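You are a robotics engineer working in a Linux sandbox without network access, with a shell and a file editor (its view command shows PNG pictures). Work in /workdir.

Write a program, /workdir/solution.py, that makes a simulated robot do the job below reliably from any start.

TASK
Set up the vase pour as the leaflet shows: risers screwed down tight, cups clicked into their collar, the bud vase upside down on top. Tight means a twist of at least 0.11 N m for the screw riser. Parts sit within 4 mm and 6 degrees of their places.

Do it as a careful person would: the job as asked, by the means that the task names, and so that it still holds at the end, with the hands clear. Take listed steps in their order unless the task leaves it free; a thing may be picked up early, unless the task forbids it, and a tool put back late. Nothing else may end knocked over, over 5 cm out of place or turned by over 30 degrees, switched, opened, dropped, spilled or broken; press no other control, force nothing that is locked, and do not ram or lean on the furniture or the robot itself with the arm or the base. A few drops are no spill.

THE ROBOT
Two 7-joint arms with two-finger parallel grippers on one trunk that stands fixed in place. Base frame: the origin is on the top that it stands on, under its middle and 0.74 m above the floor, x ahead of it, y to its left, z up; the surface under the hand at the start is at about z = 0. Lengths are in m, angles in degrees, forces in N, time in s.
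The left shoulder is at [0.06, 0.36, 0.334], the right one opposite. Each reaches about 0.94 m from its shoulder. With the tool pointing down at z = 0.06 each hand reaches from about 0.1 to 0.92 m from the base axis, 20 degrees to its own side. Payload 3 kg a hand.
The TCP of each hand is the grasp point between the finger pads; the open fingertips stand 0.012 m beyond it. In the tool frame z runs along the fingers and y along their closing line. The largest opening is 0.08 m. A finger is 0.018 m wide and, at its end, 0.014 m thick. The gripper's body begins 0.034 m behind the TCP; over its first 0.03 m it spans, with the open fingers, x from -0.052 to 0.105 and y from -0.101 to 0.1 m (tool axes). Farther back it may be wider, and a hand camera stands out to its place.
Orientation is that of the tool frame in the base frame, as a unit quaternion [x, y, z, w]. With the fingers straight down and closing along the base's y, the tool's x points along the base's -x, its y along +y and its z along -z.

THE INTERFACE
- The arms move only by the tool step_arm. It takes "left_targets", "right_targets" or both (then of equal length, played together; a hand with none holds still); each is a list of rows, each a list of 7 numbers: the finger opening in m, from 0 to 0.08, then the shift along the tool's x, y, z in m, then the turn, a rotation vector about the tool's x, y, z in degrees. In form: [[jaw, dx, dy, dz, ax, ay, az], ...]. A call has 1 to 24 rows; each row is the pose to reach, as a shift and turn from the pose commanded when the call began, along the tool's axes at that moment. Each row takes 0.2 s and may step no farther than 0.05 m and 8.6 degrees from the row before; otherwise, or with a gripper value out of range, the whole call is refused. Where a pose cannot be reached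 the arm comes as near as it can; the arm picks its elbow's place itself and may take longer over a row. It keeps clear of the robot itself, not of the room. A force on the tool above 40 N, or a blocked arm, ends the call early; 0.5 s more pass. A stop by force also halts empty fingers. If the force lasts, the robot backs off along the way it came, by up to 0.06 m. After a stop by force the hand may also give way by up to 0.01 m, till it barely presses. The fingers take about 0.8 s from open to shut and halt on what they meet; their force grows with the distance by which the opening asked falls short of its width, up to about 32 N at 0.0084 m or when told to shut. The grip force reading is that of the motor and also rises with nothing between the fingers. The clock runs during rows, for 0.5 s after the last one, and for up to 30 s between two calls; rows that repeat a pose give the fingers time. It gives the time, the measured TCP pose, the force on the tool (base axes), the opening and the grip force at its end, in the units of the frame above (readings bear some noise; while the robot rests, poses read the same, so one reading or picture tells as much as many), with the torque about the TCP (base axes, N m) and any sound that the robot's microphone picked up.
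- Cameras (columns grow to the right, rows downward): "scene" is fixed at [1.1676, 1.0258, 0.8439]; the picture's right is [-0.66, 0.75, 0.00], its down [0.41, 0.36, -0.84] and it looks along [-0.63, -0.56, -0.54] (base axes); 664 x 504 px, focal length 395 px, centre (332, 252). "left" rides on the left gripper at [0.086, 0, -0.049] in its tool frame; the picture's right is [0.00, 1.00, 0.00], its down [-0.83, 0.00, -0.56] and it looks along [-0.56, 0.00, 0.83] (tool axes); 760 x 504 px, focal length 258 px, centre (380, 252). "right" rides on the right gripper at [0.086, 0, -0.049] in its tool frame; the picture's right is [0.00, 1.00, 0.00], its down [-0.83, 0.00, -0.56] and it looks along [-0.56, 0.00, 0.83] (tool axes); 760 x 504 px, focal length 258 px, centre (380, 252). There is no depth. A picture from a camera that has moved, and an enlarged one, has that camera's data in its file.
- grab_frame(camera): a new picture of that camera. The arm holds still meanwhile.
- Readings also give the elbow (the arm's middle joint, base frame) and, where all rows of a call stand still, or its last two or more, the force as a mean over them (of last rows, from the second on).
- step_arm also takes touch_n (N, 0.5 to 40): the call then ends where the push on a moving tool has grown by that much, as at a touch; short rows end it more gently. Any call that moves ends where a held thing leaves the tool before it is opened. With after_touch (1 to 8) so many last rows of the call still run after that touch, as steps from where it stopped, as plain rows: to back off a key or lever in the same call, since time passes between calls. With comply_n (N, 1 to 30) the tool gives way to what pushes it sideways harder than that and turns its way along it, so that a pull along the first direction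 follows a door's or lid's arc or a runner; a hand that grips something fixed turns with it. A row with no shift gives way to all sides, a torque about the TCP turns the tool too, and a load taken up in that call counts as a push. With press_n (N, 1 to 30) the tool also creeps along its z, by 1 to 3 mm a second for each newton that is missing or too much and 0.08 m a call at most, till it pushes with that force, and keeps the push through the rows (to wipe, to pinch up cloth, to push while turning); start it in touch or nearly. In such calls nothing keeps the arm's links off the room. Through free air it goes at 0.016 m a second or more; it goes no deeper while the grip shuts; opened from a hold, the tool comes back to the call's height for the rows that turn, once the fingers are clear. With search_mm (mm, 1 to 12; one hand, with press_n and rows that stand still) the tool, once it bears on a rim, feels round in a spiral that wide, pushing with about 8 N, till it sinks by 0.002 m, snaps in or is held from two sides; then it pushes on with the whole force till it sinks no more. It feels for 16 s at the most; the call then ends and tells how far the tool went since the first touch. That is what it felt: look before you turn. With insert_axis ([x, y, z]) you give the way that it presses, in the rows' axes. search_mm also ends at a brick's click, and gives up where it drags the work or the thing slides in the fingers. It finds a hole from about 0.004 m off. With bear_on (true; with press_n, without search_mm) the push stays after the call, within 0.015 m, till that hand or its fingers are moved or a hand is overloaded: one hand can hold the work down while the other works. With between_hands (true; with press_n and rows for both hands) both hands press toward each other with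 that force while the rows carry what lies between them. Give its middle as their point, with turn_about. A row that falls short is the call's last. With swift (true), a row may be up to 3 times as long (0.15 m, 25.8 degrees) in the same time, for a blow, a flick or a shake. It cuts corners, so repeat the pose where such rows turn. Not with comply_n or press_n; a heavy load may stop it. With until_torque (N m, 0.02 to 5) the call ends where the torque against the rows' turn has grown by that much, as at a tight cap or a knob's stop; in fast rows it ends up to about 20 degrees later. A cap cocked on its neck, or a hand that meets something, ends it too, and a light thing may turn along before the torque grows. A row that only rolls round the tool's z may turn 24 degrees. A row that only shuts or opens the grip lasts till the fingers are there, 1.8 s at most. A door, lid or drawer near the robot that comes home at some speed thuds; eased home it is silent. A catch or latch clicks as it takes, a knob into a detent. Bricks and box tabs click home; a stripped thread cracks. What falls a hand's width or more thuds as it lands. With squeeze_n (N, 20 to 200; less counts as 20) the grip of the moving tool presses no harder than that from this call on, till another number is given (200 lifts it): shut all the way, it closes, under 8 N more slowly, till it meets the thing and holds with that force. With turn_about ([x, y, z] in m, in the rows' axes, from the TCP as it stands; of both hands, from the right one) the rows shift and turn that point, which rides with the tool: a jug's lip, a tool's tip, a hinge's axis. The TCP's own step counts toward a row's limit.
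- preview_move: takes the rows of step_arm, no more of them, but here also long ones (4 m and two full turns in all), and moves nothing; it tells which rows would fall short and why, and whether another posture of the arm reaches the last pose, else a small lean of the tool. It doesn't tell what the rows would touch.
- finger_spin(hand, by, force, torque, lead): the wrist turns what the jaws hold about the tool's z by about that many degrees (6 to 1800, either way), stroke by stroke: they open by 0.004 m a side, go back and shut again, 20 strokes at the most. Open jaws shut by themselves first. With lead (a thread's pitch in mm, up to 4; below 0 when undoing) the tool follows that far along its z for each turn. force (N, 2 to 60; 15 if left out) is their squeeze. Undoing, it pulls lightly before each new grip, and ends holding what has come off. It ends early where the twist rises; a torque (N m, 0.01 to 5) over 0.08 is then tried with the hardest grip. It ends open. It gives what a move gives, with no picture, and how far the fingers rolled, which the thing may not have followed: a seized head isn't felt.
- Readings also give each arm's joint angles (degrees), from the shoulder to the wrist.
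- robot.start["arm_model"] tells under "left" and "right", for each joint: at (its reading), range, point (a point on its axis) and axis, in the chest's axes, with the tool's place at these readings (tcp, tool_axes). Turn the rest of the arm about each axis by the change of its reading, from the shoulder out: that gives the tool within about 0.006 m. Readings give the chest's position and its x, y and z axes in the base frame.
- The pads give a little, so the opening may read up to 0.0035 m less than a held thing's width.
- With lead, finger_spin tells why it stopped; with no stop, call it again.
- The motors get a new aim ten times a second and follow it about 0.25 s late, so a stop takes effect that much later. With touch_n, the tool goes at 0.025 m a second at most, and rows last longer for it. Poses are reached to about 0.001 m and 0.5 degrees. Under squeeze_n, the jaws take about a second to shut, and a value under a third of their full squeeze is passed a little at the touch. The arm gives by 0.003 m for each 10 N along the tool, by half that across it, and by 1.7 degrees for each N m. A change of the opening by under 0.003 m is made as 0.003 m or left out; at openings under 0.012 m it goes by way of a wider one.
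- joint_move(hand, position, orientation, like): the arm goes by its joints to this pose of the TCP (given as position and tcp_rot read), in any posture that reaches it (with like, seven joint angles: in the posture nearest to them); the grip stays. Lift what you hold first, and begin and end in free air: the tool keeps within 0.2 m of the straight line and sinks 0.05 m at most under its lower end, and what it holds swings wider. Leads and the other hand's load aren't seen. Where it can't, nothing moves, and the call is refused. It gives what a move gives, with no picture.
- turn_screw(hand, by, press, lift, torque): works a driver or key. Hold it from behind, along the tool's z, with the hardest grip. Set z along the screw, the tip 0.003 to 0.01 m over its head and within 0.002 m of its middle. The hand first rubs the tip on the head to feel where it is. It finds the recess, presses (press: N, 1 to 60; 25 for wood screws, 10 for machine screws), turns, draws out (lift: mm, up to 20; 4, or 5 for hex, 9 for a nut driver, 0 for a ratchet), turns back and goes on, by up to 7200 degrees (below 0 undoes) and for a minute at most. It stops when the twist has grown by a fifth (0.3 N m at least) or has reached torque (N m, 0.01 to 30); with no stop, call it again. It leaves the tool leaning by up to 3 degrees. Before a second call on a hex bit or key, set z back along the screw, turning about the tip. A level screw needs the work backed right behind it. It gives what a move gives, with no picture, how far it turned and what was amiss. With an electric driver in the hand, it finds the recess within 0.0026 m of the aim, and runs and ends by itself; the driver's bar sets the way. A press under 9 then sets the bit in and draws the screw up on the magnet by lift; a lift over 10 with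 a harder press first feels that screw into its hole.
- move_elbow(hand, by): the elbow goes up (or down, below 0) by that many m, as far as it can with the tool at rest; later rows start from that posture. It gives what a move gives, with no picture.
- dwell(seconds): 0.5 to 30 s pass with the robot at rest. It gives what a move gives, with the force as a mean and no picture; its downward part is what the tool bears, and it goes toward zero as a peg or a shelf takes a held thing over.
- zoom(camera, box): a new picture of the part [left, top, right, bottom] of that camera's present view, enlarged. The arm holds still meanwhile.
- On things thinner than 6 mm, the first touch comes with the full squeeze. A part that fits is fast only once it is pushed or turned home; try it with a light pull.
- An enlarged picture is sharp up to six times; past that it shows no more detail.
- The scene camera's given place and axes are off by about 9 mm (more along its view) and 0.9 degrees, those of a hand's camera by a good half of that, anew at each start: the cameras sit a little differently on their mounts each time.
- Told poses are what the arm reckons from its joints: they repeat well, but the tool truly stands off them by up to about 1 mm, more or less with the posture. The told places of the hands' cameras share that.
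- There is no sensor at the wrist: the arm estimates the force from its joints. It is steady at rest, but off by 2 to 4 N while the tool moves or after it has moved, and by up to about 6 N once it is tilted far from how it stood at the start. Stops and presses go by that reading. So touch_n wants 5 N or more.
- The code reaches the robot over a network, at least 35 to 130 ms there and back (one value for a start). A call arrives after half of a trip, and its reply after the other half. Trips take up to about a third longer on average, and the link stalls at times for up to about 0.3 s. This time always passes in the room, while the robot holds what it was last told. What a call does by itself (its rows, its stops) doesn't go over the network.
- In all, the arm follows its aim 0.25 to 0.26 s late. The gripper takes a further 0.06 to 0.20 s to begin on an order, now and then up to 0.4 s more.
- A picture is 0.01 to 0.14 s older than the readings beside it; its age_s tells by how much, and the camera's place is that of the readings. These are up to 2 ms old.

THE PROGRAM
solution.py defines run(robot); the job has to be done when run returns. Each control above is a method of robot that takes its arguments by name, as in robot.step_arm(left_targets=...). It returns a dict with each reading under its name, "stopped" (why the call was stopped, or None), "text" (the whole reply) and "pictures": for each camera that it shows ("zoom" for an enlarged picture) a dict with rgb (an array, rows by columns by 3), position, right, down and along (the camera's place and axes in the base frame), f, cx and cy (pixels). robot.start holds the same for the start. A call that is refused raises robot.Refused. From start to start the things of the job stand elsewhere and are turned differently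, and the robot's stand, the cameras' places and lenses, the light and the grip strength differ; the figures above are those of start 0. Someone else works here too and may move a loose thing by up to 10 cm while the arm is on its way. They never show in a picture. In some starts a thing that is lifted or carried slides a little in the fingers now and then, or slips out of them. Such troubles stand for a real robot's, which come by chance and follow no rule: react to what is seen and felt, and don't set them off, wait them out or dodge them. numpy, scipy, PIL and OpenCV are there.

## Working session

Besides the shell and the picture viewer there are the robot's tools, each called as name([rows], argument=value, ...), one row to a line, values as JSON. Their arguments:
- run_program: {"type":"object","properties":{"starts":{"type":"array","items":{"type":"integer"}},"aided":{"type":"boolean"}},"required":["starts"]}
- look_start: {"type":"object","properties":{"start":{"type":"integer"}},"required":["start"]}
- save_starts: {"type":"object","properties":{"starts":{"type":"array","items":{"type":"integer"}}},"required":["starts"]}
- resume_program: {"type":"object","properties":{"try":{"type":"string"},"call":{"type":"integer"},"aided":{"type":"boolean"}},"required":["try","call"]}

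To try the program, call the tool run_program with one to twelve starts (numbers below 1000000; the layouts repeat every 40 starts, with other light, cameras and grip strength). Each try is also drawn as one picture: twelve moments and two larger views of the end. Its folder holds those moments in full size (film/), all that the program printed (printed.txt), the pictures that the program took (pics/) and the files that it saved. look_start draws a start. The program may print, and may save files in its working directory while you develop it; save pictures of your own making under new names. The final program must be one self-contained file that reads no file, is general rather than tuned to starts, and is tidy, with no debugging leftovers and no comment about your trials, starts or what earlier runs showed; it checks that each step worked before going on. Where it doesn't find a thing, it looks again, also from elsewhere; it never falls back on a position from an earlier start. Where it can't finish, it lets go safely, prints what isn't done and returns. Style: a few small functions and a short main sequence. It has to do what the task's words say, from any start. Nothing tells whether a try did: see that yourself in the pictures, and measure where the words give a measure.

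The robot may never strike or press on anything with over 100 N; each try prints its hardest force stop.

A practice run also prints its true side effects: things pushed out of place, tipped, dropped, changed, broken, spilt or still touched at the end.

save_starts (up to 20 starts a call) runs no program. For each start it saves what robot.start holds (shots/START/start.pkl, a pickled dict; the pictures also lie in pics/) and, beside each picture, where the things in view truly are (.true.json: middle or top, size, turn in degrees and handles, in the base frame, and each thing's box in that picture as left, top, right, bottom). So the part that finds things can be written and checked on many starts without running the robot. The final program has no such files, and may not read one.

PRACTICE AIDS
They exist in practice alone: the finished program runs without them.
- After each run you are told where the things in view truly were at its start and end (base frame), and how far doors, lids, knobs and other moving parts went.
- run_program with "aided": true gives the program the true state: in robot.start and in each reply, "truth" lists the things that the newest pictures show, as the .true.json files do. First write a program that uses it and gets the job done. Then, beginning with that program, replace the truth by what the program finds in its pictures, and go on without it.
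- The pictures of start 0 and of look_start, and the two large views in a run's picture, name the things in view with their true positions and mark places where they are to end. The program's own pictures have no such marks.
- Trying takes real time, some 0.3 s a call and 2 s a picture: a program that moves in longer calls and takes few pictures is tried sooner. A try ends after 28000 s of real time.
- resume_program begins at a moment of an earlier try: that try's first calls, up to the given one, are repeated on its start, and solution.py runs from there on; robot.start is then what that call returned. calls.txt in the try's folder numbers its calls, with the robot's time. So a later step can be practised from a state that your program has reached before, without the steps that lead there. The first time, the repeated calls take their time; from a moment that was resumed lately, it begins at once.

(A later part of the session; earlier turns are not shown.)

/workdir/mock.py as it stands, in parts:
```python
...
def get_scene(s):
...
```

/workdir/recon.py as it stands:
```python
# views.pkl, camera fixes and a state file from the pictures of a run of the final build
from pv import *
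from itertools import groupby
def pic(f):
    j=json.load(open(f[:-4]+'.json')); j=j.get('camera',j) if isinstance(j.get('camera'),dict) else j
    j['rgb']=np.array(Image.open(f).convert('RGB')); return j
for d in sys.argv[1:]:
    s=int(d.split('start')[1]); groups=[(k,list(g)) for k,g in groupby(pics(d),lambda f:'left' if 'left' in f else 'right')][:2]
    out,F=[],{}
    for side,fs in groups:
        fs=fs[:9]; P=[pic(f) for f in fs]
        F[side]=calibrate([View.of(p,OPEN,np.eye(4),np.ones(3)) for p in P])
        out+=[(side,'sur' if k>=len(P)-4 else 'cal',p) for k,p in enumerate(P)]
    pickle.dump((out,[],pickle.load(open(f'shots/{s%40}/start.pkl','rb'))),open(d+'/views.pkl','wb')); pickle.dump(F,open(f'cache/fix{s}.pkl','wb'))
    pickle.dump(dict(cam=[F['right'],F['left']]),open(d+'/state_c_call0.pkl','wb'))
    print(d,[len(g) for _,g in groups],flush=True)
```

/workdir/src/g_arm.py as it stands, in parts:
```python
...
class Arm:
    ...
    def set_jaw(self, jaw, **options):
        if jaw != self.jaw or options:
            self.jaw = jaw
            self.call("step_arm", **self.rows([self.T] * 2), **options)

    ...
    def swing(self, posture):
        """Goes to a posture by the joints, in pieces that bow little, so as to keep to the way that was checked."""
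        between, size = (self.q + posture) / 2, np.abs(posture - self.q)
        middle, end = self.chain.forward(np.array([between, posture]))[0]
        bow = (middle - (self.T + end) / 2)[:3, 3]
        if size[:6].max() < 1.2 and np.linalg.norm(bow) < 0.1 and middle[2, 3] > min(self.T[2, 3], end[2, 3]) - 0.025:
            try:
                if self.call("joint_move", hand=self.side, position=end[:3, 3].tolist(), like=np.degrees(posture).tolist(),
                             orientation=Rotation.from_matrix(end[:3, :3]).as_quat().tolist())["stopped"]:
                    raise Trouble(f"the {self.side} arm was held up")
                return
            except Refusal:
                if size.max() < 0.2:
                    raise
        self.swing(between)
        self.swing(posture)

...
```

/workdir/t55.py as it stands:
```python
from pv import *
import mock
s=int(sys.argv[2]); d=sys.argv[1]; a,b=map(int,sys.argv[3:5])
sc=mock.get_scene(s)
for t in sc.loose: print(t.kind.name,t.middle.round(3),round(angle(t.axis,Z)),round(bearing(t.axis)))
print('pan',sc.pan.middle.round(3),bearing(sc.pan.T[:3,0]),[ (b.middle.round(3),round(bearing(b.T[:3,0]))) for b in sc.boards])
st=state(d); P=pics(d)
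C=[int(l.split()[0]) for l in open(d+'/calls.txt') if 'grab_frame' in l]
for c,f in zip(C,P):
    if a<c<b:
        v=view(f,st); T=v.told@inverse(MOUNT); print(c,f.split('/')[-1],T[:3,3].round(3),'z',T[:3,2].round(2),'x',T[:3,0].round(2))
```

run_program(starts=[108,105,32,33,34,35,36,37,38,39,101,106])

```text
start 108: the program ran to its end; ended at 1585 s after 585 calls; force stops 0; side effects: none; picture: runs/038_start108/film.png
truly, at the start (base frame, m): drip pan middle [0.649, 0.025, 0.014], turned -89.0 degrees; white canvas middle [0.638, 0.311, 0.045], turned 91.0 degrees; pocket level middle [0.51, -0.237, 0.023], turned 4.0 degrees; wide cup middle [0.376, 0.381, 0.038], turned -39.0 degrees; bud vase middle [0.492, 0.354, 0.061], turned 91.0 degrees; screw riser middle [0.721, -0.25, 0.026], turned 149.0 degrees; screw riser middle [0.616, -0.381, 0.026], turned -108.0 degrees; screw riser middle [0.495, -0.285, 0.026], turned 18.0 degrees; screw riser middle [0.595, -0.295, 0.026], turned 175.0 degrees; cup collar middle [0.529, -0.365, 0.022], turned 170.0 degrees; slim cup middle [0.626, -0.134, 0.017], turned -83.0 degrees; parts board middle [0.582, -0.293, 0.005], turned 92.0 degrees; parts board middle [0.588, 0.31, 0.025], turned 91.0 degrees; paint-stained t-shirt middle [0.34, -0.535, 0.054], its own corners (two of the hem, then the upper outer ends) [[0.319, -0.629, 0.002], [0.323, -0.592, 0.001], [0.418, -0.634, 0.021], [0.356, -0.63, 0.002]], the middle of its top edge [0.339, -0.486, 0.099], 12% lying open; leaflet middle [0.256, -0.092, 0.133], turned 84.0 degrees
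truly, at the end (base frame, m): drip pan middle [0.644, 0.023, 0.014], turned -91.0 degrees; white canvas middle [0.644, 0.023, 0.057], turned 90.0 degrees; pocket level middle [0.645, 0.104, 0.079], turned -1.0 degrees; wide cup middle [0.644, 0.024, 0.102], turned -38.0 degrees; bud vase middle [0.644, 0.024, 0.214], turned 75.0 degrees; screw riser middle [0.605, -0.041, 0.035], turned -151.0 degrees; screw riser middle [0.682, -0.042, 0.035], turned -34.0 degrees; cup collar middle [0.644, 0.024, 0.142], turned -174.0 degrees; slim cup middle [0.644, 0.024, 0.201], turned 35.0 degrees; paint-stained t-shirt middle [0.34, -0.535, 0.054], its own corners (two of the hem, then the upper outer ends) [[0.319, -0.629, 0.002], [0.323, -0.592, 0.001], [0.418, -0.634, 0.021], [0.356, -0.63, 0.002]], the middle of its top edge [0.339, -0.486, 0.099], 12% lying open; parts board middle [0.588, 0.31, 0.025], turned 91.0 degrees; parts board middle [0.582, -0.293, 0.005], turned 92.0 degrees
Setback: the riser is no longer in the fingers
Setback: the riser is no longer in the fingers
Setback: no room to handle the slim cup

start 105: the program ran to its end; ended at 1904 s after 759 calls; force stops 0; side effects: none; picture: runs/038_start105/film.png
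truly, at the start (base frame, m): drip pan middle [0.532, -0.034, 0.014], turned 100.0 degrees; white canvas middle [0.641, 0.278, 0.045], turned 90.0 degrees; pocket level middle [0.507, -0.238, 0.023], turned -26.0 degrees; wide cup middle [0.372, 0.255, 0.038], turned -54.0 degrees; bud vase middle [0.473, 0.364, 0.061], turned 99.0 degrees; screw riser middle [0.624, -0.379, 0.026], turned 58.0 degrees; screw riser middle [0.738, -0.309, 0.017], turned 177.0 degrees; screw riser middle [0.518, -0.31, 0.026], turned 154.0 degrees; screw riser middle [0.672, -0.211, 0.017], turned 137.0 degrees; cup collar middle [0.539, -0.391, 0.022], turned 83.0 degrees; slim cup middle [0.634, -0.281, 0.026], turned 64.0 degrees; parts board middle [0.574, -0.344, 0.005], turned 86.0 degrees; parts board middle [0.591, 0.277, 0.025], turned 90.0 degrees; paint-stained t-shirt middle [0.34, -0.585, 0.054], its own corners (two of the hem, then the upper outer ends) [[0.319, -0.679, 0.002], [0.323, -0.642, 0.001], [0.418, -0.683, 0.021], [0.356, -0.68, 0.002]], the middle of its top edge [0.339, -0.536, 0.099], 12% lying open; leaflet middle [0.254, -0.063, 0.133], turned 83.0 degrees
truly, at the end (base frame, m): drip pan middle [0.528, -0.038, 0.014], turned 97.0 degrees; white canvas middle [0.529, -0.038, 0.057], turned 97.0 degrees; pocket level middle [0.539, -0.117, 0.079], turned 7.0 degrees; wide cup middle [0.529, -0.038, 0.102], turned -55.0 degrees; bud vase middle [0.53, -0.038, 0.214], turned 67.0 degrees; screw riser middle [0.498, -0.106, 0.035], turned 15.0 degrees; screw riser middle [0.574, -0.097, 0.035], turned 128.0 degrees; cup collar middle [0.529, -0.038, 0.142], turned 98.0 degrees; slim cup middle [0.529, -0.038, 0.201], turned 180.0 degrees; paint-stained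 t-shirt middle [0.34, -0.585, 0.054], its own corners (two of the hem, then the upper outer ends) [[0.319, -0.679, 0.002], [0.323, -0.642, 0.001], [0.418, -0.683, 0.021], [0.356, -0.68, 0.002]], the middle of its top edge [0.339, -0.536, 0.099], 12% lying open; parts board middle [0.574, -0.344, 0.005], turned 86.0 degrees; parts board middle [0.591, 0.277, 0.025], turned 90.0 degrees
Setback: the riser has slid in the fingers
Setback: the riser has slid in the fingers
Setback: the riser has slid in the fingers
Setback: the riser has slid in the fingers
Setback: the riser has slid in the fingers
Setback: the riser has slid in the fingers

start 32: the program ran to its end; ended at 1711 s after 624 calls; force stops 1, the hardest at 42 N; side effects: none; picture: runs/038_start32/film.png
truly, at the start (base frame, m): drip pan middle [0.489, 0.016, 0.014], turned 3.0 degrees; white canvas middle [0.602, 0.31, 0.045], turned 97.0 degrees; pocket level middle [0.6, -0.197, 0.023], turned -82.0 degrees; wide cup middle [0.419, 0.183, 0.043], turned -85.0 degrees; bud vase middle [0.431, 0.29, 0.061], turned 8.0 degrees; screw riser middle [0.645, -0.387, 0.026], turned 76.0 degrees; screw riser middle [0.539, -0.187, 0.026], turned 29.0 degrees; screw riser middle [0.546, -0.251, 0.026], turned 43.0 degrees; screw riser middle [0.669, -0.227, 0.026], turned 91.0 degrees; cup collar middle [0.478, -0.339, 0.022], turned 59.0 degrees; slim cup middle [0.447, -0.194, 0.026], turned -132.0 degrees; parts board middle [0.527, -0.29, 0.005], turned 91.0 degrees; parts board middle [0.553, 0.303, 0.025], turned 97.0 degrees; paint-stained t-shirt middle [0.29, -0.535, 0.054], its own corners (two of the hem, then the upper outer ends) [[0.269, -0.629, 0.002], [0.273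, -0.592, 0.001], [0.368, -0.634, 0.021], [0.306, -0.63, 0.002]], the middle of its top edge [0.289, -0.486, 0.099], 12% lying open
truly, at the end (base frame, m): drip pan middle [0.487, 0.016, 0.014], turned -1.0 degrees; white canvas middle [0.486, 0.017, 0.057], turned 180.0 degrees; pocket level middle [0.406, 0.017, 0.079], turned -91.0 degrees; wide cup middle [0.485, 0.018, 0.102], turned -114.0 degrees; bud vase middle [0.486, 0.015, 0.214], turned 157.0 degrees; screw riser middle [0.422, -0.021, 0.035], turned 28.0 degrees; screw riser middle [0.551, 0.053, 0.035], turned 80.0 degrees; screw riser middle [0.55, -0.023, 0.035], turned 40.0 degrees; screw riser middle [0.424, 0.056, 0.035], turned -92.0 degrees; cup collar middle [0.485, 0.018, 0.142], turned 61.0 degrees; slim cup middle [0.485, 0.018, 0.201], turned 15.0 degrees; paint-stained t-shirt middle [0.29, -0.535, 0.054], its own corners (two of the hem, then the upper outer ends) [[0.269, -0.629, 0.002], [0.273, -0.592, 0.001], [0.368, -0.634, 0.021], [0.306, -0.63, 0.002]], the middle of its top edge [0.289, -0.486, 0.099], 12% lying open; parts board middle [0.527, -0.29, 0.005], turned 91.0 degrees; parts board middle [0.553, 0.303, 0.025], turned 97.0 degrees
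Setback: the wide cup is in the way
Setback: the fingertips did not meet the slim cup

start 33: the program ran to its end; ended at 1528 s after 557 calls; force stops 0; side effects: none; picture: runs/038_start33/film.png
truly, at the start (base frame, m): drip pan middle [0.51, 0.06, 0.014], turned 90.0 degrees; white canvas middle [0.581, 0.389, 0.045], turned 100.0 degrees; pocket level middle [0.649, -0.152, 0.023], turned -13.0 degrees; wide cup middle [0.425, 0.279, 0.047], turned -122.0 degrees; bud vase middle [0.384, 0.398, 0.061], turned -16.0 degrees; screw riser middle [0.631, -0.33, 0.026], turned 9.0 degrees; screw riser middle [0.624, -0.254, 0.026], turned -77.0 degrees; screw riser middle [0.554, -0.226, 0.026], turned -28.0 degrees; screw riser middle [0.509, -0.121, 0.026], turned -43.0 degrees; cup collar middle [0.489, -0.295, 0.022], turned 21.0 degrees; slim cup middle [0.482, -0.186, 0.026], turned 18.0 degrees; parts board middle [0.544, -0.228, 0.005], turned 87.0 degrees; parts board middle [0.532, 0.38, 0.025], turned 100.0 degrees; paint-stained t-shirt middle [0.29, -0.485, 0.054], its own corners (two of the hem, then the upper outer ends) [[0.269, -0.579, 0.002], [0.273, -0.542, 0.001], [0.368, -0.584, 0.021], [0.306, -0.58, 0.002]], the middle of its top edge [0.289, -0.436, 0.099], 12% lying open; leaflet middle [0.215, 0.101, 0.133], turned 85.0 degrees
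truly, at the end (base frame, m): drip pan middle [0.508, 0.055, 0.014], turned 88.0 degrees; white canvas middle [0.509, 0.055, 0.057], turned 88.0 degrees; pocket level middle [0.505, -0.026, 0.079], turned -1.0 degrees; wide cup middle [0.508, 0.054, 0.102], turned -122.0 degrees; bud vase middle [0.508, 0.054, 0.214], turned -149.0 degrees; screw riser middle [0.544, -0.011, 0.035], turned 47.0 degrees; screw riser middle [0.467, -0.008, 0.035], turned -52.0 degrees; screw riser middle [0.548, 0.117, 0.035], turned 16.0 degrees; screw riser middle [0.471, 0.12, 0.035], turned -162.0 degrees; cup collar middle [0.508, 0.054, 0.142], turned 6.0 degrees; slim cup middle [0.508, 0.054, 0.201], turned 89.0 degrees; paint-stained t-shirt middle [0.29, -0.485, 0.054], its own corners (two of the hem, then the upper outer ends) [[0.269, -0.579, 0.002], [0.273, -0.542, 0.001], [0.368, -0.584, 0.021], [0.306, -0.58, 0.002]], the middle of its top edge [0.289, -0.436, 0.099], 12% lying open; parts board middle [0.532, 0.38, 0.025], turned 100.0 degrees; parts board middle [0.544, -0.228, 0.005], turned 87.0 degrees
Setback: no room for the hand at the riser's place

start 34: the program ran to its end; ended at 1790 s after 711 calls; force stops 0; side effects: none; picture: runs/038_start34/film.png
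truly, at the start (base frame, m): drip pan middle [0.495, 0.016, 0.014], turned -171.0 degrees; white canvas middle [0.596, 0.342, 0.045], turned 98.0 degrees; pocket level middle [0.697, -0.181, 0.008], turned 84.0 degrees; wide cup middle [0.329, 0.3, 0.038], turned -69.0 degrees; bud vase middle [0.443, 0.268, 0.061], turned 40.0 degrees; screw riser middle [0.527, -0.22, 0.026], turned 120.0 degrees; screw riser middle [0.435, -0.233, 0.026], turned -133.0 degrees; screw riser middle [0.618, -0.358, 0.026], turned -92.0 degrees; screw riser middle [0.581, -0.289, 0.026], turned 21.0 degrees; cup collar middle [0.502, -0.388, 0.022], turned 34.0 degrees; slim cup middle [0.605, -0.209, 0.026], turned 25.0 degrees; parts board middle [0.547, 0.335, 0.025], turned 98.0 degrees; parts board middle [0.527, -0.287, 0.005], turned 90.0 degrees; paint-stained t-shirt middle [0.29, -0.535, 0.054], its own corners (two of the hem, then the upper outer ends) [[0.269, -0.629, 0.002], [0.273, -0.592, 0.001], [0.368, -0.633, 0.021], [0.306, -0.63, 0.002]], the middle of its top edge [0.289, -0.486, 0.099], 12% lying open
truly, at the end (base frame, m): drip pan middle [0.493, 0.011, 0.014], turned -175.0 degrees; white canvas middle [0.494, 0.012, 0.057], turned -174.0 degrees; pocket level middle [0.573, 0.02, 0.079], turned -85.0 degrees; wide cup middle [0.494, 0.011, 0.102], turned -24.0 degrees; bud vase middle [0.492, 0.011, 0.214], turned 139.0 degrees; screw riser middle [0.426, 0.044, 0.035], turned 44.0 degrees; screw riser middle [0.56, -0.021, 0.035], turned 120.0 degrees; screw riser middle [0.553, 0.056, 0.035], turned 104.0 degrees; screw riser middle [0.433, -0.033, 0.035], turned -18.0 degrees; cup collar middle [0.494, 0.011, 0.142], turned 48.0 degrees; slim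 cup middle [0.494, 0.011, 0.201], turned -108.0 degrees; paint-stained t-shirt middle [0.29, -0.535, 0.054], its own corners (two of the hem, then the upper outer ends) [[0.269, -0.629, 0.002], [0.273, -0.592, 0.001], [0.368, -0.633, 0.021], [0.306, -0.63, 0.002]], the middle of its top edge [0.289, -0.486, 0.099], 12% lying open; parts board middle [0.547, 0.335, 0.025], turned 98.0 degrees; parts board middle [0.527, -0.287, 0.005], turned 90.0 degrees
Setback: the riser has moved
Setback: the riser is no longer in the fingers
Setback: no room to carry the canvas
Setback: no room to handle the level

start 35: the program ran to its end; ended at 137 s after 71 calls; force stops 0; side effects: vp riser3 is still touched; picture: runs/038_start35/film.png
truly, at the start (base frame, m): drip pan middle [0.587, 0.054, 0.014], turned 103.0 degrees; white canvas middle [0.65, 0.394, 0.045], turned 91.0 degrees; pocket level middle [0.747, -0.21, 0.008], turned -93.0 degrees; wide cup middle [0.489, 0.316, 0.047], turned -95.0 degrees; bud vase middle [0.388, 0.34, 0.052], turned 100.0 degrees; screw riser middle [0.632, -0.148, 0.026], turned -60.0 degrees; screw riser middle [0.636, -0.213, 0.026], turned 155.0 degrees; screw riser middle [0.612, -0.341, 0.026], turned 1.0 degrees; screw riser middle [0.548, -0.256, 0.026], turned -151.0 degrees; cup collar middle [0.531, -0.346, 0.022], turned 150.0 degrees; slim cup middle [0.556, -0.171, 0.026], turned -137.0 degrees; parts board middle [0.585, -0.237, 0.005], turned 92.0 degrees; paint-stained t-shirt middle [0.34, -0.485, 0.054], its own corners (two of the hem, then the upper outer ends) [[0.319, -0.579, 0.002], [0.323, -0.542, 0.001], [0.418, -0.583, 0.021], [0.356, -0.58, 0.002]], the middle of its top edge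 [0.339, -0.436, 0.099], 12% lying open; parts board middle [0.6, 0.393, 0.025], turned 91.0 degrees; leaflet middle [0.254, -0.036, 0.133], turned 108.0 degrees
truly, at the end (base frame, m): drip pan middle [0.581, 0.049, 0.014], turned 100.0 degrees; white canvas middle [0.65, 0.394, 0.045], turned 91.0 degrees; pocket level middle [0.747, -0.21, 0.008], turned -93.0 degrees; wide cup middle [0.489, 0.316, 0.047], turned -95.0 degrees; bud vase middle [0.388, 0.34, 0.052], turned 100.0 degrees; screw riser middle [0.632, -0.148, 0.026], turned -60.0 degrees; screw riser middle [0.636, -0.213, 0.026], turned 155.0 degrees; screw riser middle [0.63, -0.006, 0.334], turned 25.0 degrees; screw riser middle [0.548, -0.256, 0.026], turned -151.0 degrees; cup collar middle [0.531, -0.346, 0.022], turned 150.0 degrees; slim cup middle [0.556, -0.171, 0.026], turned -137.0 degrees; parts board middle [0.6, 0.393, 0.025], turned 91.0 degrees; parts board middle [0.585, -0.237, 0.005], turned 92.0 degrees
Setback: the riser did not find its seat
Setback: no room for the hand at the riser's place
Setback: no room for the hand at the riser's place
Setback: no room for the hand at the riser's place
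Setback: no room for the hand at the riser's place
Setback: no room for the hand at the riser's place
Setback: no room for the hand at the riser's place
Setback: no room for the hand at the riser's place
Setback: no room for the hand at the riser's place
Not done: riser, riser, riser, riser, canvas, level, wide cup, collar, slim cup, vase

start 36: the program ran to its end; ended at 1513 s after 546 calls; force stops 0; side effects: none; picture: runs/038_start36/film.png
truly, at the start (base frame, m): drip pan middle [0.532, 0.014, 0.014], turned 101.0 degrees; white canvas middle [0.58, 0.3, 0.045], turned 90.0 degrees; pocket level middle [0.657, -0.193, 0.023], turned 143.0 degrees; wide cup middle [0.392, 0.253, 0.047], turned -131.0 degrees; bud vase middle [0.429, 0.379, 0.061], turned 5.0 degrees; screw riser middle [0.563, -0.251, 0.026], turned -137.0 degrees; screw riser middle [0.648, -0.336, 0.026], turned -128.0 degrees; screw riser middle [0.571, -0.406, 0.021], turned 21.0 degrees; screw riser middle [0.501, -0.27, 0.026], turned -96.0 degrees; cup collar middle [0.462, -0.403, 0.02], turned 122.0 degrees; slim cup middle [0.479, -0.207, 0.026], turned -115.0 degrees; parts board middle [0.53, 0.3, 0.025], turned 90.0 degrees; parts board middle [0.52, -0.284, 0.005], turned 93.0 degrees; paint-stained t-shirt middle [0.29, -0.535, 0.054], its own corners (two of the hem, then the upper outer ends) [[0.269, -0.629, 0.002], [0.273, -0.592, 0.001], [0.368, -0.633, 0.021], [0.306, -0.63, 0.002]], the middle of its top edge [0.289, -0.486, 0.099], 12% lying open
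truly, at the end (base frame, m): drip pan middle [0.527, 0.009, 0.014], turned 101.0 degrees; white canvas middle [0.527, 0.01, 0.057], turned 101.0 degrees; pocket level middle [0.544, -0.069, 0.079], turned -169.0 degrees; wide cup middle [0.526, 0.009, 0.102], turned -132.0 degrees; bud vase middle [0.526, 0.009, 0.214], turned 160.0 degrees; screw riser middle [0.552, 0.079, 0.035], turned -103.0 degrees; screw riser middle [0.577, -0.046, 0.035], turned 77.0 degrees; screw riser middle [0.501, -0.061, 0.035], turned 38.0 degrees; screw riser middle [0.476, 0.064, 0.035], turned 169.0 degrees; cup collar middle [0.526, 0.009, 0.142], turned 135.0 degrees; slim cup middle [0.526, 0.009, 0.201], turned -150.0 degrees; paint-stained t-shirt middle [0.29, -0.535, 0.054], its own corners (two of the hem, then the upper outer ends) [[0.269, -0.629, 0.002], [0.273, -0.592, 0.001], [0.368, -0.633, 0.021], [0.306, -0.63, 0.002]], the middle of its top edge [0.289, -0.486, 0.099], 12% lying open; parts board middle [0.53, 0.3, 0.025], turned 90.0 degrees; parts board middle [0.52, -0.284, 0.005], turned 93.0 degrees
Setback: no room to handle the riser
Setback: no room to handle the riser

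start 37: the program ran to its end; ended at 1870 s after 749 calls; force stops 0; side effects: none; picture: runs/038_start37/film.png
truly, at the start (base frame, m): drip pan middle [0.51, 0.01, 0.014], turned 90.0 degrees; white canvas middle [0.58, 0.3, 0.045], turned 90.0 degrees; pocket level middle [0.599, -0.143, 0.008], turned 8.0 degrees; wide cup middle [0.38, 0.194, 0.043], turned -174.0 degrees; bud vase middle [0.429, 0.492, 0.028], turned 170.0 degrees; screw riser middle [0.68, -0.352, 0.024], turned -88.0 degrees; screw riser middle [0.602, -0.36, 0.026], turned -177.0 degrees; screw riser middle [0.493, -0.279, 0.026], turned 54.0 degrees; screw riser middle [0.688, -0.263, 0.021], turned 113.0 degrees; cup collar middle [0.452, -0.343, 0.022], turned 90.0 degrees; slim cup middle [0.455, -0.178, 0.026], turned -44.0 degrees; parts board middle [0.527, -0.283, 0.005], turned 90.0 degrees; parts board middle [0.53, 0.3, 0.025], turned 90.0 degrees; paint-stained t-shirt middle [0.29, -0.535, 0.054], its own corners (two of the hem, then the upper outer ends) [[0.269, -0.629, 0.002], [0.273, -0.592, 0.001], [0.368, -0.634, 0.021], [0.306, -0.63, 0.002]], the middle of its top edge [0.289, -0.486, 0.099], 12% lying open; leaflet middle [0.223, -0.077, 0.133], turned 87.0 degrees
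truly, at the end (base frame, m): drip pan middle [0.511, 0.006, 0.014], turned 90.0 degrees; white canvas middle [0.512, 0.007, 0.057], turned 90.0 degrees; pocket level middle [0.512, -0.074, 0.079], turned 180.0 degrees; wide cup middle [0.512, 0.006, 0.102], turned -150.0 degrees; bud vase middle [0.513, 0.006, 0.214], turned -154.0 degrees; screw riser middle [0.472, -0.057, 0.035], turned -2.0 degrees; screw riser middle [0.55, 0.07, 0.035], turned 120.0 degrees; screw riser middle [0.473, 0.071, 0.035], turned 95.0 degrees; screw riser middle [0.549, -0.058, 0.035], turned -128.0 degrees; cup collar middle [0.512, 0.006, 0.142], turned 90.0 degrees; slim cup middle [0.512, 0.006, 0.201], turned -151.0 degrees; paint-stained t-shirt middle [0.29, -0.535, 0.054], its own corners (two of the hem, then the upper outer ends) [[0.269, -0.629, 0.002], [0.273, -0.592, 0.001], [0.368, -0.634, 0.021], [0.306, -0.63, 0.002]], the middle of its top edge [0.289, -0.486, 0.099], 12% lying open; parts board middle [0.53, 0.3, 0.025], turned 90.0 degrees; parts board middle [0.527, -0.283, 0.005], turned 90.0 degrees
Setback: the riser has moved
Setback: the riser is no longer in the fingers
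Setback: no room to handle the level
Setback: no room to handle the level
Setback: the level does not stand in its place

start 38: the program ran to its end; ended at 1691 s after 642 calls; force stops 0; side effects: none; picture: runs/038_start38/film.png
truly, at the start (base frame, m): drip pan middle [0.527, -0.037, 0.014], turned 89.0 degrees; white canvas middle [0.594, 0.283, 0.045], turned 84.0 degrees; pocket level middle [0.493, -0.278, 0.023], turned 5.0 degrees; wide cup middle [0.437, 0.231, 0.047], turned -43.0 degrees; bud vase middle [0.331, 0.234, 0.052], turned 80.0 degrees; screw riser middle [0.464, -0.191, 0.017], turned 81.0 degrees; screw riser middle [0.621, -0.383, 0.026], turned -154.0 degrees; screw riser middle [0.645, -0.3, 0.026], turned 131.0 degrees; screw riser middle [0.546, -0.193, 0.017], turned -95.0 degrees; cup collar middle [0.497, -0.407, 0.022], turned -36.0 degrees; slim cup middle [0.556, -0.319, 0.026], turned -86.0 degrees; parts board middle [0.531, -0.326, 0.005], turned 95.0 degrees; paint-stained t-shirt middle [0.29, -0.585, 0.054], its own corners (two of the hem, then the upper outer ends) [[0.269, -0.679, 0.002], [0.273, -0.642, 0.001], [0.368, -0.684, 0.021], [0.306, -0.68, 0.002]], the middle of its top edge [0.289, -0.536, 0.099], 12% lying open; parts board middle [0.545, 0.289, 0.025], turned 84.0 degrees; leaflet middle [0.212, -0.077, 0.133], turned 78.0 degrees
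truly, at the end (base frame, m): drip pan middle [0.525, -0.037, 0.014], turned 87.0 degrees; white canvas middle [0.527, -0.036, 0.057], turned 88.0 degrees; pocket level middle [0.523, -0.116, 0.079], turned -3.0 degrees; wide cup middle [0.526, -0.037, 0.102], turned -73.0 degrees; bud vase middle [0.526, -0.036, 0.214], turned 51.0 degrees; screw riser middle [0.567, 0.025, 0.035], turned -24.0 degrees; screw riser middle [0.49, 0.029, 0.035], turned -134.0 degrees; screw riser middle [0.561, -0.103, 0.035], turned 6.0 degrees; screw riser middle [0.484, -0.099, 0.035], turned 70.0 degrees; cup collar middle [0.526, -0.037, 0.142], turned -22.0 degrees; slim cup middle [0.526, -0.037, 0.201], turned -150.0 degrees; paint-stained t-shirt middle [0.29, -0.585, 0.054], its own corners (two of the hem, then the upper outer ends) [[0.269, -0.679, 0.002], [0.273, -0.642, 0.001], [0.368, -0.684, 0.021], [0.306, -0.68, 0.002]], the middle of its top edge [0.289, -0.536, 0.099], 12% lying open; parts board middle [0.531, -0.326, 0.005], turned 95.0 degrees; parts board middle [0.545, 0.289, 0.025], turned 84.0 degrees
Setback: no room to handle the riser
Setback: no room to handle the riser
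Setback: no room to carry the canvas

start 39: the program ran to its end; ended at 1441 s after 489 calls; force stops 0; side effects: none; picture: runs/038_start39/film.png
truly, at the start (base frame, m): drip pan middle [0.508, 0.013, 0.014], turned 89.0 degrees; white canvas middle [0.569, 0.324, 0.045], turned 99.0 degrees; pocket level middle [0.622, -0.2, 0.023], turned 152.0 degrees; wide cup middle [0.402, 0.284, 0.047], turned 53.0 degrees; bud vase middle [0.376, 0.402, 0.061], turned 159.0 degrees; screw riser middle [0.626, -0.338, 0.026], turned 144.0 degrees; screw riser middle [0.545, -0.325, 0.026], turned 52.0 degrees; screw riser middle [0.555, -0.387, 0.026], turned 176.0 degrees; screw riser middle [0.452, -0.293, 0.026], turned -31.0 degrees; cup collar middle [0.477, -0.381, 0.022], turned -22.0 degrees; slim cup middle [0.521, -0.229, 0.026], turned -172.0 degrees; parts board middle [0.529, -0.29, 0.005], turned 78.0 degrees; paint-stained t-shirt middle [0.29, -0.535, 0.054], its own corners (two of the hem, then the upper outer ends) [[0.269, -0.629, 0.002], [0.273, -0.592, 0.001], [0.368, -0.633, 0.021], [0.306, -0.63, 0.002]], the middle of its top edge [0.289, -0.486, 0.099], 12% lying open; parts board middle [0.52, 0.316, 0.025], turned 99.0 degrees; leaflet middle [0.249, -0.097, 0.133], turned 90.0 degrees
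truly, at the end (base frame, m): drip pan middle [0.51, 0.008, 0.014], turned 87.0 degrees; white canvas middle [0.511, 0.009, 0.057], turned 87.0 degrees; pocket level middle [0.508, -0.07, 0.079], turned 177.0 degrees; wide cup middle [0.512, 0.01, 0.102], turned 54.0 degrees; bud vase middle [0.51, 0.01, 0.214], turned 20.0 degrees; screw riser middle [0.545, -0.058, 0.035], turned -107.0 degrees; screw riser middle [0.476, 0.075, 0.035], turned 3.0 degrees; screw riser middle [0.552, 0.07, 0.035], turned -136.0 degrees; screw riser middle [0.468, -0.053, 0.035], turned -20.0 degrees; cup collar middle [0.512, 0.01, 0.142], turned -6.0 degrees; slim cup middle [0.512, 0.01, 0.201], turned -165.0 degrees; paint-stained t-shirt middle [0.29, -0.535, 0.054], its own corners (two of the hem, then the upper outer ends) [[0.269, -0.629, 0.002], [0.273, -0.592, 0.001], [0.368, -0.633, 0.021], [0.306, -0.63, 0.002]], the middle of its top edge [0.289, -0.486, 0.099], 12% lying open; parts board middle [0.52, 0.316, 0.025], turned 99.0 degrees; parts board middle [0.529, -0.29, 0.005], turned 78.0 degrees

start 101: the program ran to its end; ended at 1720 s after 647 calls; force stops 0; side effects: none; picture: runs/038_start101/film.png
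truly, at the start (base frame, m): drip pan middle [0.492, 0.038, 0.014], turned 90.0 degrees; white canvas middle [0.58, 0.3, 0.045], turned 90.0 degrees; pocket level middle [0.561, -0.233, 0.023], turned -30.0 degrees; wide cup middle [0.395, 0.227, 0.047], turned -4.0 degrees; bud vase middle [0.305, 0.365, 0.052], turned -105.0 degrees; screw riser middle [0.655, -0.401, 0.026], turned -53.0 degrees; screw riser middle [0.632, -0.302, 0.032], turned 98.0 degrees; screw riser middle [0.461, -0.204, 0.021], turned -180.0 degrees; screw riser middle [0.568, -0.32, 0.026], turned -146.0 degrees; cup collar middle [0.654, -0.193, 0.018], turned -55.0 degrees; slim cup middle [0.451, -0.276, 0.026], turned -89.0 degrees; parts board middle [0.524, -0.323, 0.005], turned 98.0 degrees; parts board middle [0.53, 0.3, 0.025], turned 90.0 degrees; paint-stained t-shirt middle [0.29, -0.535, 0.054], its own corners (two of the hem, then the upper outer ends) [[0.269, -0.629, 0.002], [0.273, -0.592, 0.001], [0.368, -0.633, 0.021], [0.306, -0.63, 0.002]], the middle of its top edge [0.289, -0.486, 0.099], 12% lying open; leaflet middle [0.207, -0.048, 0.133], turned 87.0 degrees
truly, at the end (base frame, m): drip pan middle [0.485, 0.041, 0.014], turned 88.0 degrees; white canvas middle [0.486, 0.042, 0.057], turned 89.0 degrees; pocket level middle [0.483, -0.037, 0.079], turned -2.0 degrees; wide cup middle [0.486, 0.042, 0.102], turned -4.0 degrees; bud vase middle [0.486, 0.042, 0.214], turned -90.0 degrees; screw riser middle [0.445, -0.021, 0.035], turned 0.0 degrees; screw riser middle [0.522, -0.024, 0.035], turned -139.0 degrees; cup collar middle [0.486, 0.042, 0.142], turned -59.0 degrees; slim cup middle [0.486, 0.042, 0.201], turned -135.0 degrees; paint-stained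 t-shirt middle [0.29, -0.535, 0.054], its own corners (two of the hem, then the upper outer ends) [[0.269, -0.629, 0.002], [0.273, -0.592, 0.001], [0.368, -0.633, 0.021], [0.306, -0.63, 0.002]], the middle of its top edge [0.289, -0.486, 0.099], 12% lying open; parts board middle [0.524, -0.323, 0.005], turned 98.0 degrees; parts board middle [0.53, 0.3, 0.025], turned 90.0 degrees
Setback: the riser has moved
Setback: the wide cup is in the way
Setback: the riser is not tight on its nut

start 106: the program ran to its end; ended at 1714 s after 673 calls; force stops 0; side effects: none; picture: runs/038_start106/film.png
truly, at the start (base frame, m): drip pan middle [0.603, -0.002, 0.014], turned -179.0 degrees; white canvas middle [0.648, 0.241, 0.045], turned 87.0 degrees; pocket level middle [0.711, -0.254, 0.023], turned -150.0 degrees; wide cup middle [0.374, 0.233, 0.038], turned -173.0 degrees; bud vase middle [0.445, 0.445, 0.028], turned -174.0 degrees; screw riser middle [0.711, -0.381, 0.026], turned -67.0 degrees; screw riser middle [0.501, -0.211, 0.026], turned -92.0 degrees; screw riser middle [0.549, -0.303, 0.026], turned -93.0 degrees; screw riser middle [0.561, -0.251, 0.026], turned -72.0 degrees; cup collar middle [0.601, -0.369, 0.022], turned 177.0 degrees; slim cup middle [0.503, -0.266, 0.067], turned 85.0 degrees; parts board middle [0.579, -0.313, 0.005], turned 85.0 degrees; parts board middle [0.598, 0.244, 0.025], turned 87.0 degrees; leaflet middle [0.248, -0.083, 0.133], turned 106.0 degrees; paint-stained t-shirt middle [0.34, -0.585, 0.054], its own corners (two of the hem, then the upper outer ends) [[0.319, -0.679, 0.002], [0.323, -0.642, 0.001], [0.418, -0.683, 0.021], [0.356, -0.68, 0.002]], the middle of its top edge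 [0.339, -0.536, 0.099], 12% lying open
truly, at the end (base frame, m): drip pan middle [0.6, -0.005, 0.014], turned 177.0 degrees; white canvas middle [0.6, -0.005, 0.057], turned 178.0 degrees; pocket level middle [0.68, -0.008, 0.079], turned -93.0 degrees; wide cup middle [0.599, -0.004, 0.102], turned -173.0 degrees; bud vase middle [0.599, -0.003, 0.214], turned 92.0 degrees; screw riser middle [0.666, 0.03, 0.035], turned -151.0 degrees; screw riser middle [0.662, -0.047, 0.035], turned -155.0 degrees; screw riser middle [0.538, 0.037, 0.035], turned -84.0 degrees; screw riser middle [0.534, -0.04, 0.035], turned -74.0 degrees; cup collar middle [0.599, -0.004, 0.142], turned -167.0 degrees; slim cup middle [0.599, -0.004, 0.201], turned 115.0 degrees; paint-stained t-shirt middle [0.34, -0.585, 0.054], its own corners (two of the hem, then the upper outer ends) [[0.319, -0.679, 0.002], [0.323, -0.642, 0.001], [0.418, -0.683, 0.021], [0.356, -0.68, 0.002]], the middle of its top edge [0.339, -0.536, 0.099], 12% lying open; parts board middle [0.579, -0.313, 0.005], turned 85.0 degrees; parts board middle [0.598, 0.244, 0.025], turned 87.0 degrees
Setback: no room to handle the riser
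Setback: no room to handle the riser
Setback: no room to handle the riser
Setback: no room to handle the riser
Setback: the riser has moved
```

```bash
cd /workdir; python3 recon.py runs/038_start3[2-9] runs/038_start101 2>&1 | tail -3; ls shots
```

```text
    pickle.dump((out,[],pickle.load(open(f'shots/{s%40}/start.pkl','rb'))),open(d+'/views.pkl','wb')); pickle.dump(F,open(f'cache/fix{s}.pkl','wb'))
                                    ~~~~^^^^^^^^^^^^^^^^^^^^^^^^^^^^^^^^
FileNotFoundError: [Errno 2] No such file or directory: 'shots/32/start.pkl'
0
1
10
11
12
13
14
15
16
17
18
19
2
20
21
22
23
24
25
26
27
28
29
3
30
31
4
5
6
7
8
9
```

save_starts(starts=[32,33,34,35,36,37,38,39])

```text
shots/32: start.pkl, pics/000_scene.true.json, pics/000_right.true.json, pics/000_left.true.json
shots/33: start.pkl, pics/000_scene.true.json, pics/000_right.true.json, pics/000_left.true.json
shots/34: start.pkl, pics/000_scene.true.json, pics/000_right.true.json, pics/000_left.true.json
shots/35: start.pkl, pics/000_scene.true.json, pics/000_right.true.json, pics/000_left.true.json
shots/36: start.pkl, pics/000_scene.true.json, pics/000_right.true.json, pics/000_left.true.json
shots/37: start.pkl, pics/000_scene.true.json, pics/000_right.true.json, pics/000_left.true.json
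shots/38: start.pkl, pics/000_scene.true.json, pics/000_right.true.json, pics/000_left.true.json
shots/39: start.pkl, pics/000_scene.true.json, pics/000_right.true.json, pics/000_left.true.json
```

```bash
cd /workdir; (python3 recon.py runs/038_start3[2-5] > o1.txt 2>&1 ; python3 -c "import mock; [mock.get_scene(s) for s in (32,33,34,35)]" >> o1.txt 2>&1) & (python3 recon.py runs/038_start3[6-9] runs/038_start101 > o2.txt 2>&1;  python3 -c "import mock; [mock.get_scene(s) for s in (36,37,38,39)]" >> o2.txt 2>&1); wait; tail -n 6 o1.txt o2.txt | cut -c1-200; python3 t55.py runs/038_start35 35 35 100 | cut -c1-200;  awk '$1>=40' runs/038_start35/calls.txt | sed 's/ s / /; s/step_arm/s/; s/joint_move/j/; s/grab_frame/G/' | tr '\n' ';' | cut -c1-3000
```

```text
==> o1.txt <==
runs/038_start32 [8, 8]
runs/038_start33 [8, 8]
runs/038_start34 [8, 8]
runs/038_start35 [8, 8]

==> o2.txt <==
runs/038_start36 [8, 8]
runs/038_start37 [8, 8]
runs/038_start38 [8, 8]
runs/038_start39 [8, 8]
runs/038_start101 [8, 8]
canvas [0.65  0.396 0.044] 0 0
wide cup [0.489 0.317 0.048] 0 0
vase [0.389 0.341 0.053] 180 -180
slim cup [ 0.556 -0.17   0.026] 88 132
riser [ 0.549 -0.255  0.027] 90 119
riser [ 0.637 -0.212  0.026] 88 65
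riser [ 0.612 -0.341  0.026] 91 -89
riser [ 0.631 -0.147  0.027] 90 -149
collar [ 0.532 -0.345  0.022] 0 0
level [ 0.747 -0.209  0.011] 99 -5
pan [0.587 0.055 0.01 ] 102.59485097642411 [(array([ 0.585, -0.236,  0.004]), 2), (array([0.601, 0.396, 0.004]), 1)]
36 045_right.png [ 0.642 -0.109  0.263] z [ 0.04  0.03 -1.  ] x [-0.78 -0.62 -0.05]
38 047_right.png [0.439 0.147 0.262] z [ 0.04  0.03 -1.  ] x [-0.79 -0.62 -0.05]
40 050_right.png [ 0.722 -0.39   0.154] z [-0.22 -0.19 -0.96] x [-0.71 -0.64  0.29]
42 052_right.png [ 0.575 -0.228  0.155] z [-0.22 -0.19 -0.96] x [-0.71 -0.64  0.29]
46 057_right.png [ 0.613 -0.374  0.077] z [-0.01  0.5  -0.87] x [ 0.02 -0.87 -0.5 ]
49 061_right.png [ 0.613 -0.345  0.025] z [-0.01  0.5  -0.87] x [ 0.03 -0.87 -0.5 ]
51 063_right.png [ 0.613 -0.344  0.055] z [-0.01  0.5  -0.87] x [ 0.03 -0.87 -0.5 ]
56 069_right.png [0.64  0.    0.073] z [ 0.61 -0.62 -0.5 ] x [ 0.35 -0.35  0.87]
40 74.1 G;41 76.5 j;42 76.6 G;43 78.7 s;44 82.0 j;45 83.9 s;46 84.0 G;47 87.0 s;48 88.3 s;49 88.5 G;50 89.7 s;51 89.7 G;52 92.3 s;53 97.8 s;54 99.3 s;55 100.5 s;56 100.6 G;57 102.2 s;58 105.5 s;59 106.6 s;60 123.3 s;61 124.0 s;62 125.2 s;63 126.5 s;64 127.8 s;65 129.1 s;66 130.4 s;67 131.7 s;68 133.1 s;69 134.4 s;70 135.7 s;71 137.0 s;
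```

```bash
cd /workdir; python3 - <<'E'
from PIL import Image
d='runs/038_start35/pics/'
ims=[Image.open(d+f).convert('RGB') for f in('061_right.png','063_right.png','069_right.png')]+[Image.open('runs/038_start35/film/'+sorted(__import__('os').listdir('runs/038_start35/film'))[-3]).convert('RGB').resize((760,504))]
m=Image.new('RGB',(1520,1008))
for i,im in enumerate(ims): m.paste(im,(760*(i%2),504*(i//2)))
m.save('m.png')
E
ls runs/038_start35/film
```

```text
00_0s.png
01_12s.png
02_19s.png
03_33s.png
04_38s.png
05_51s.png
06_68s.png
07_82s.png
08_88s.png
09_106s.png
10_123s.png
11_137s.png
```

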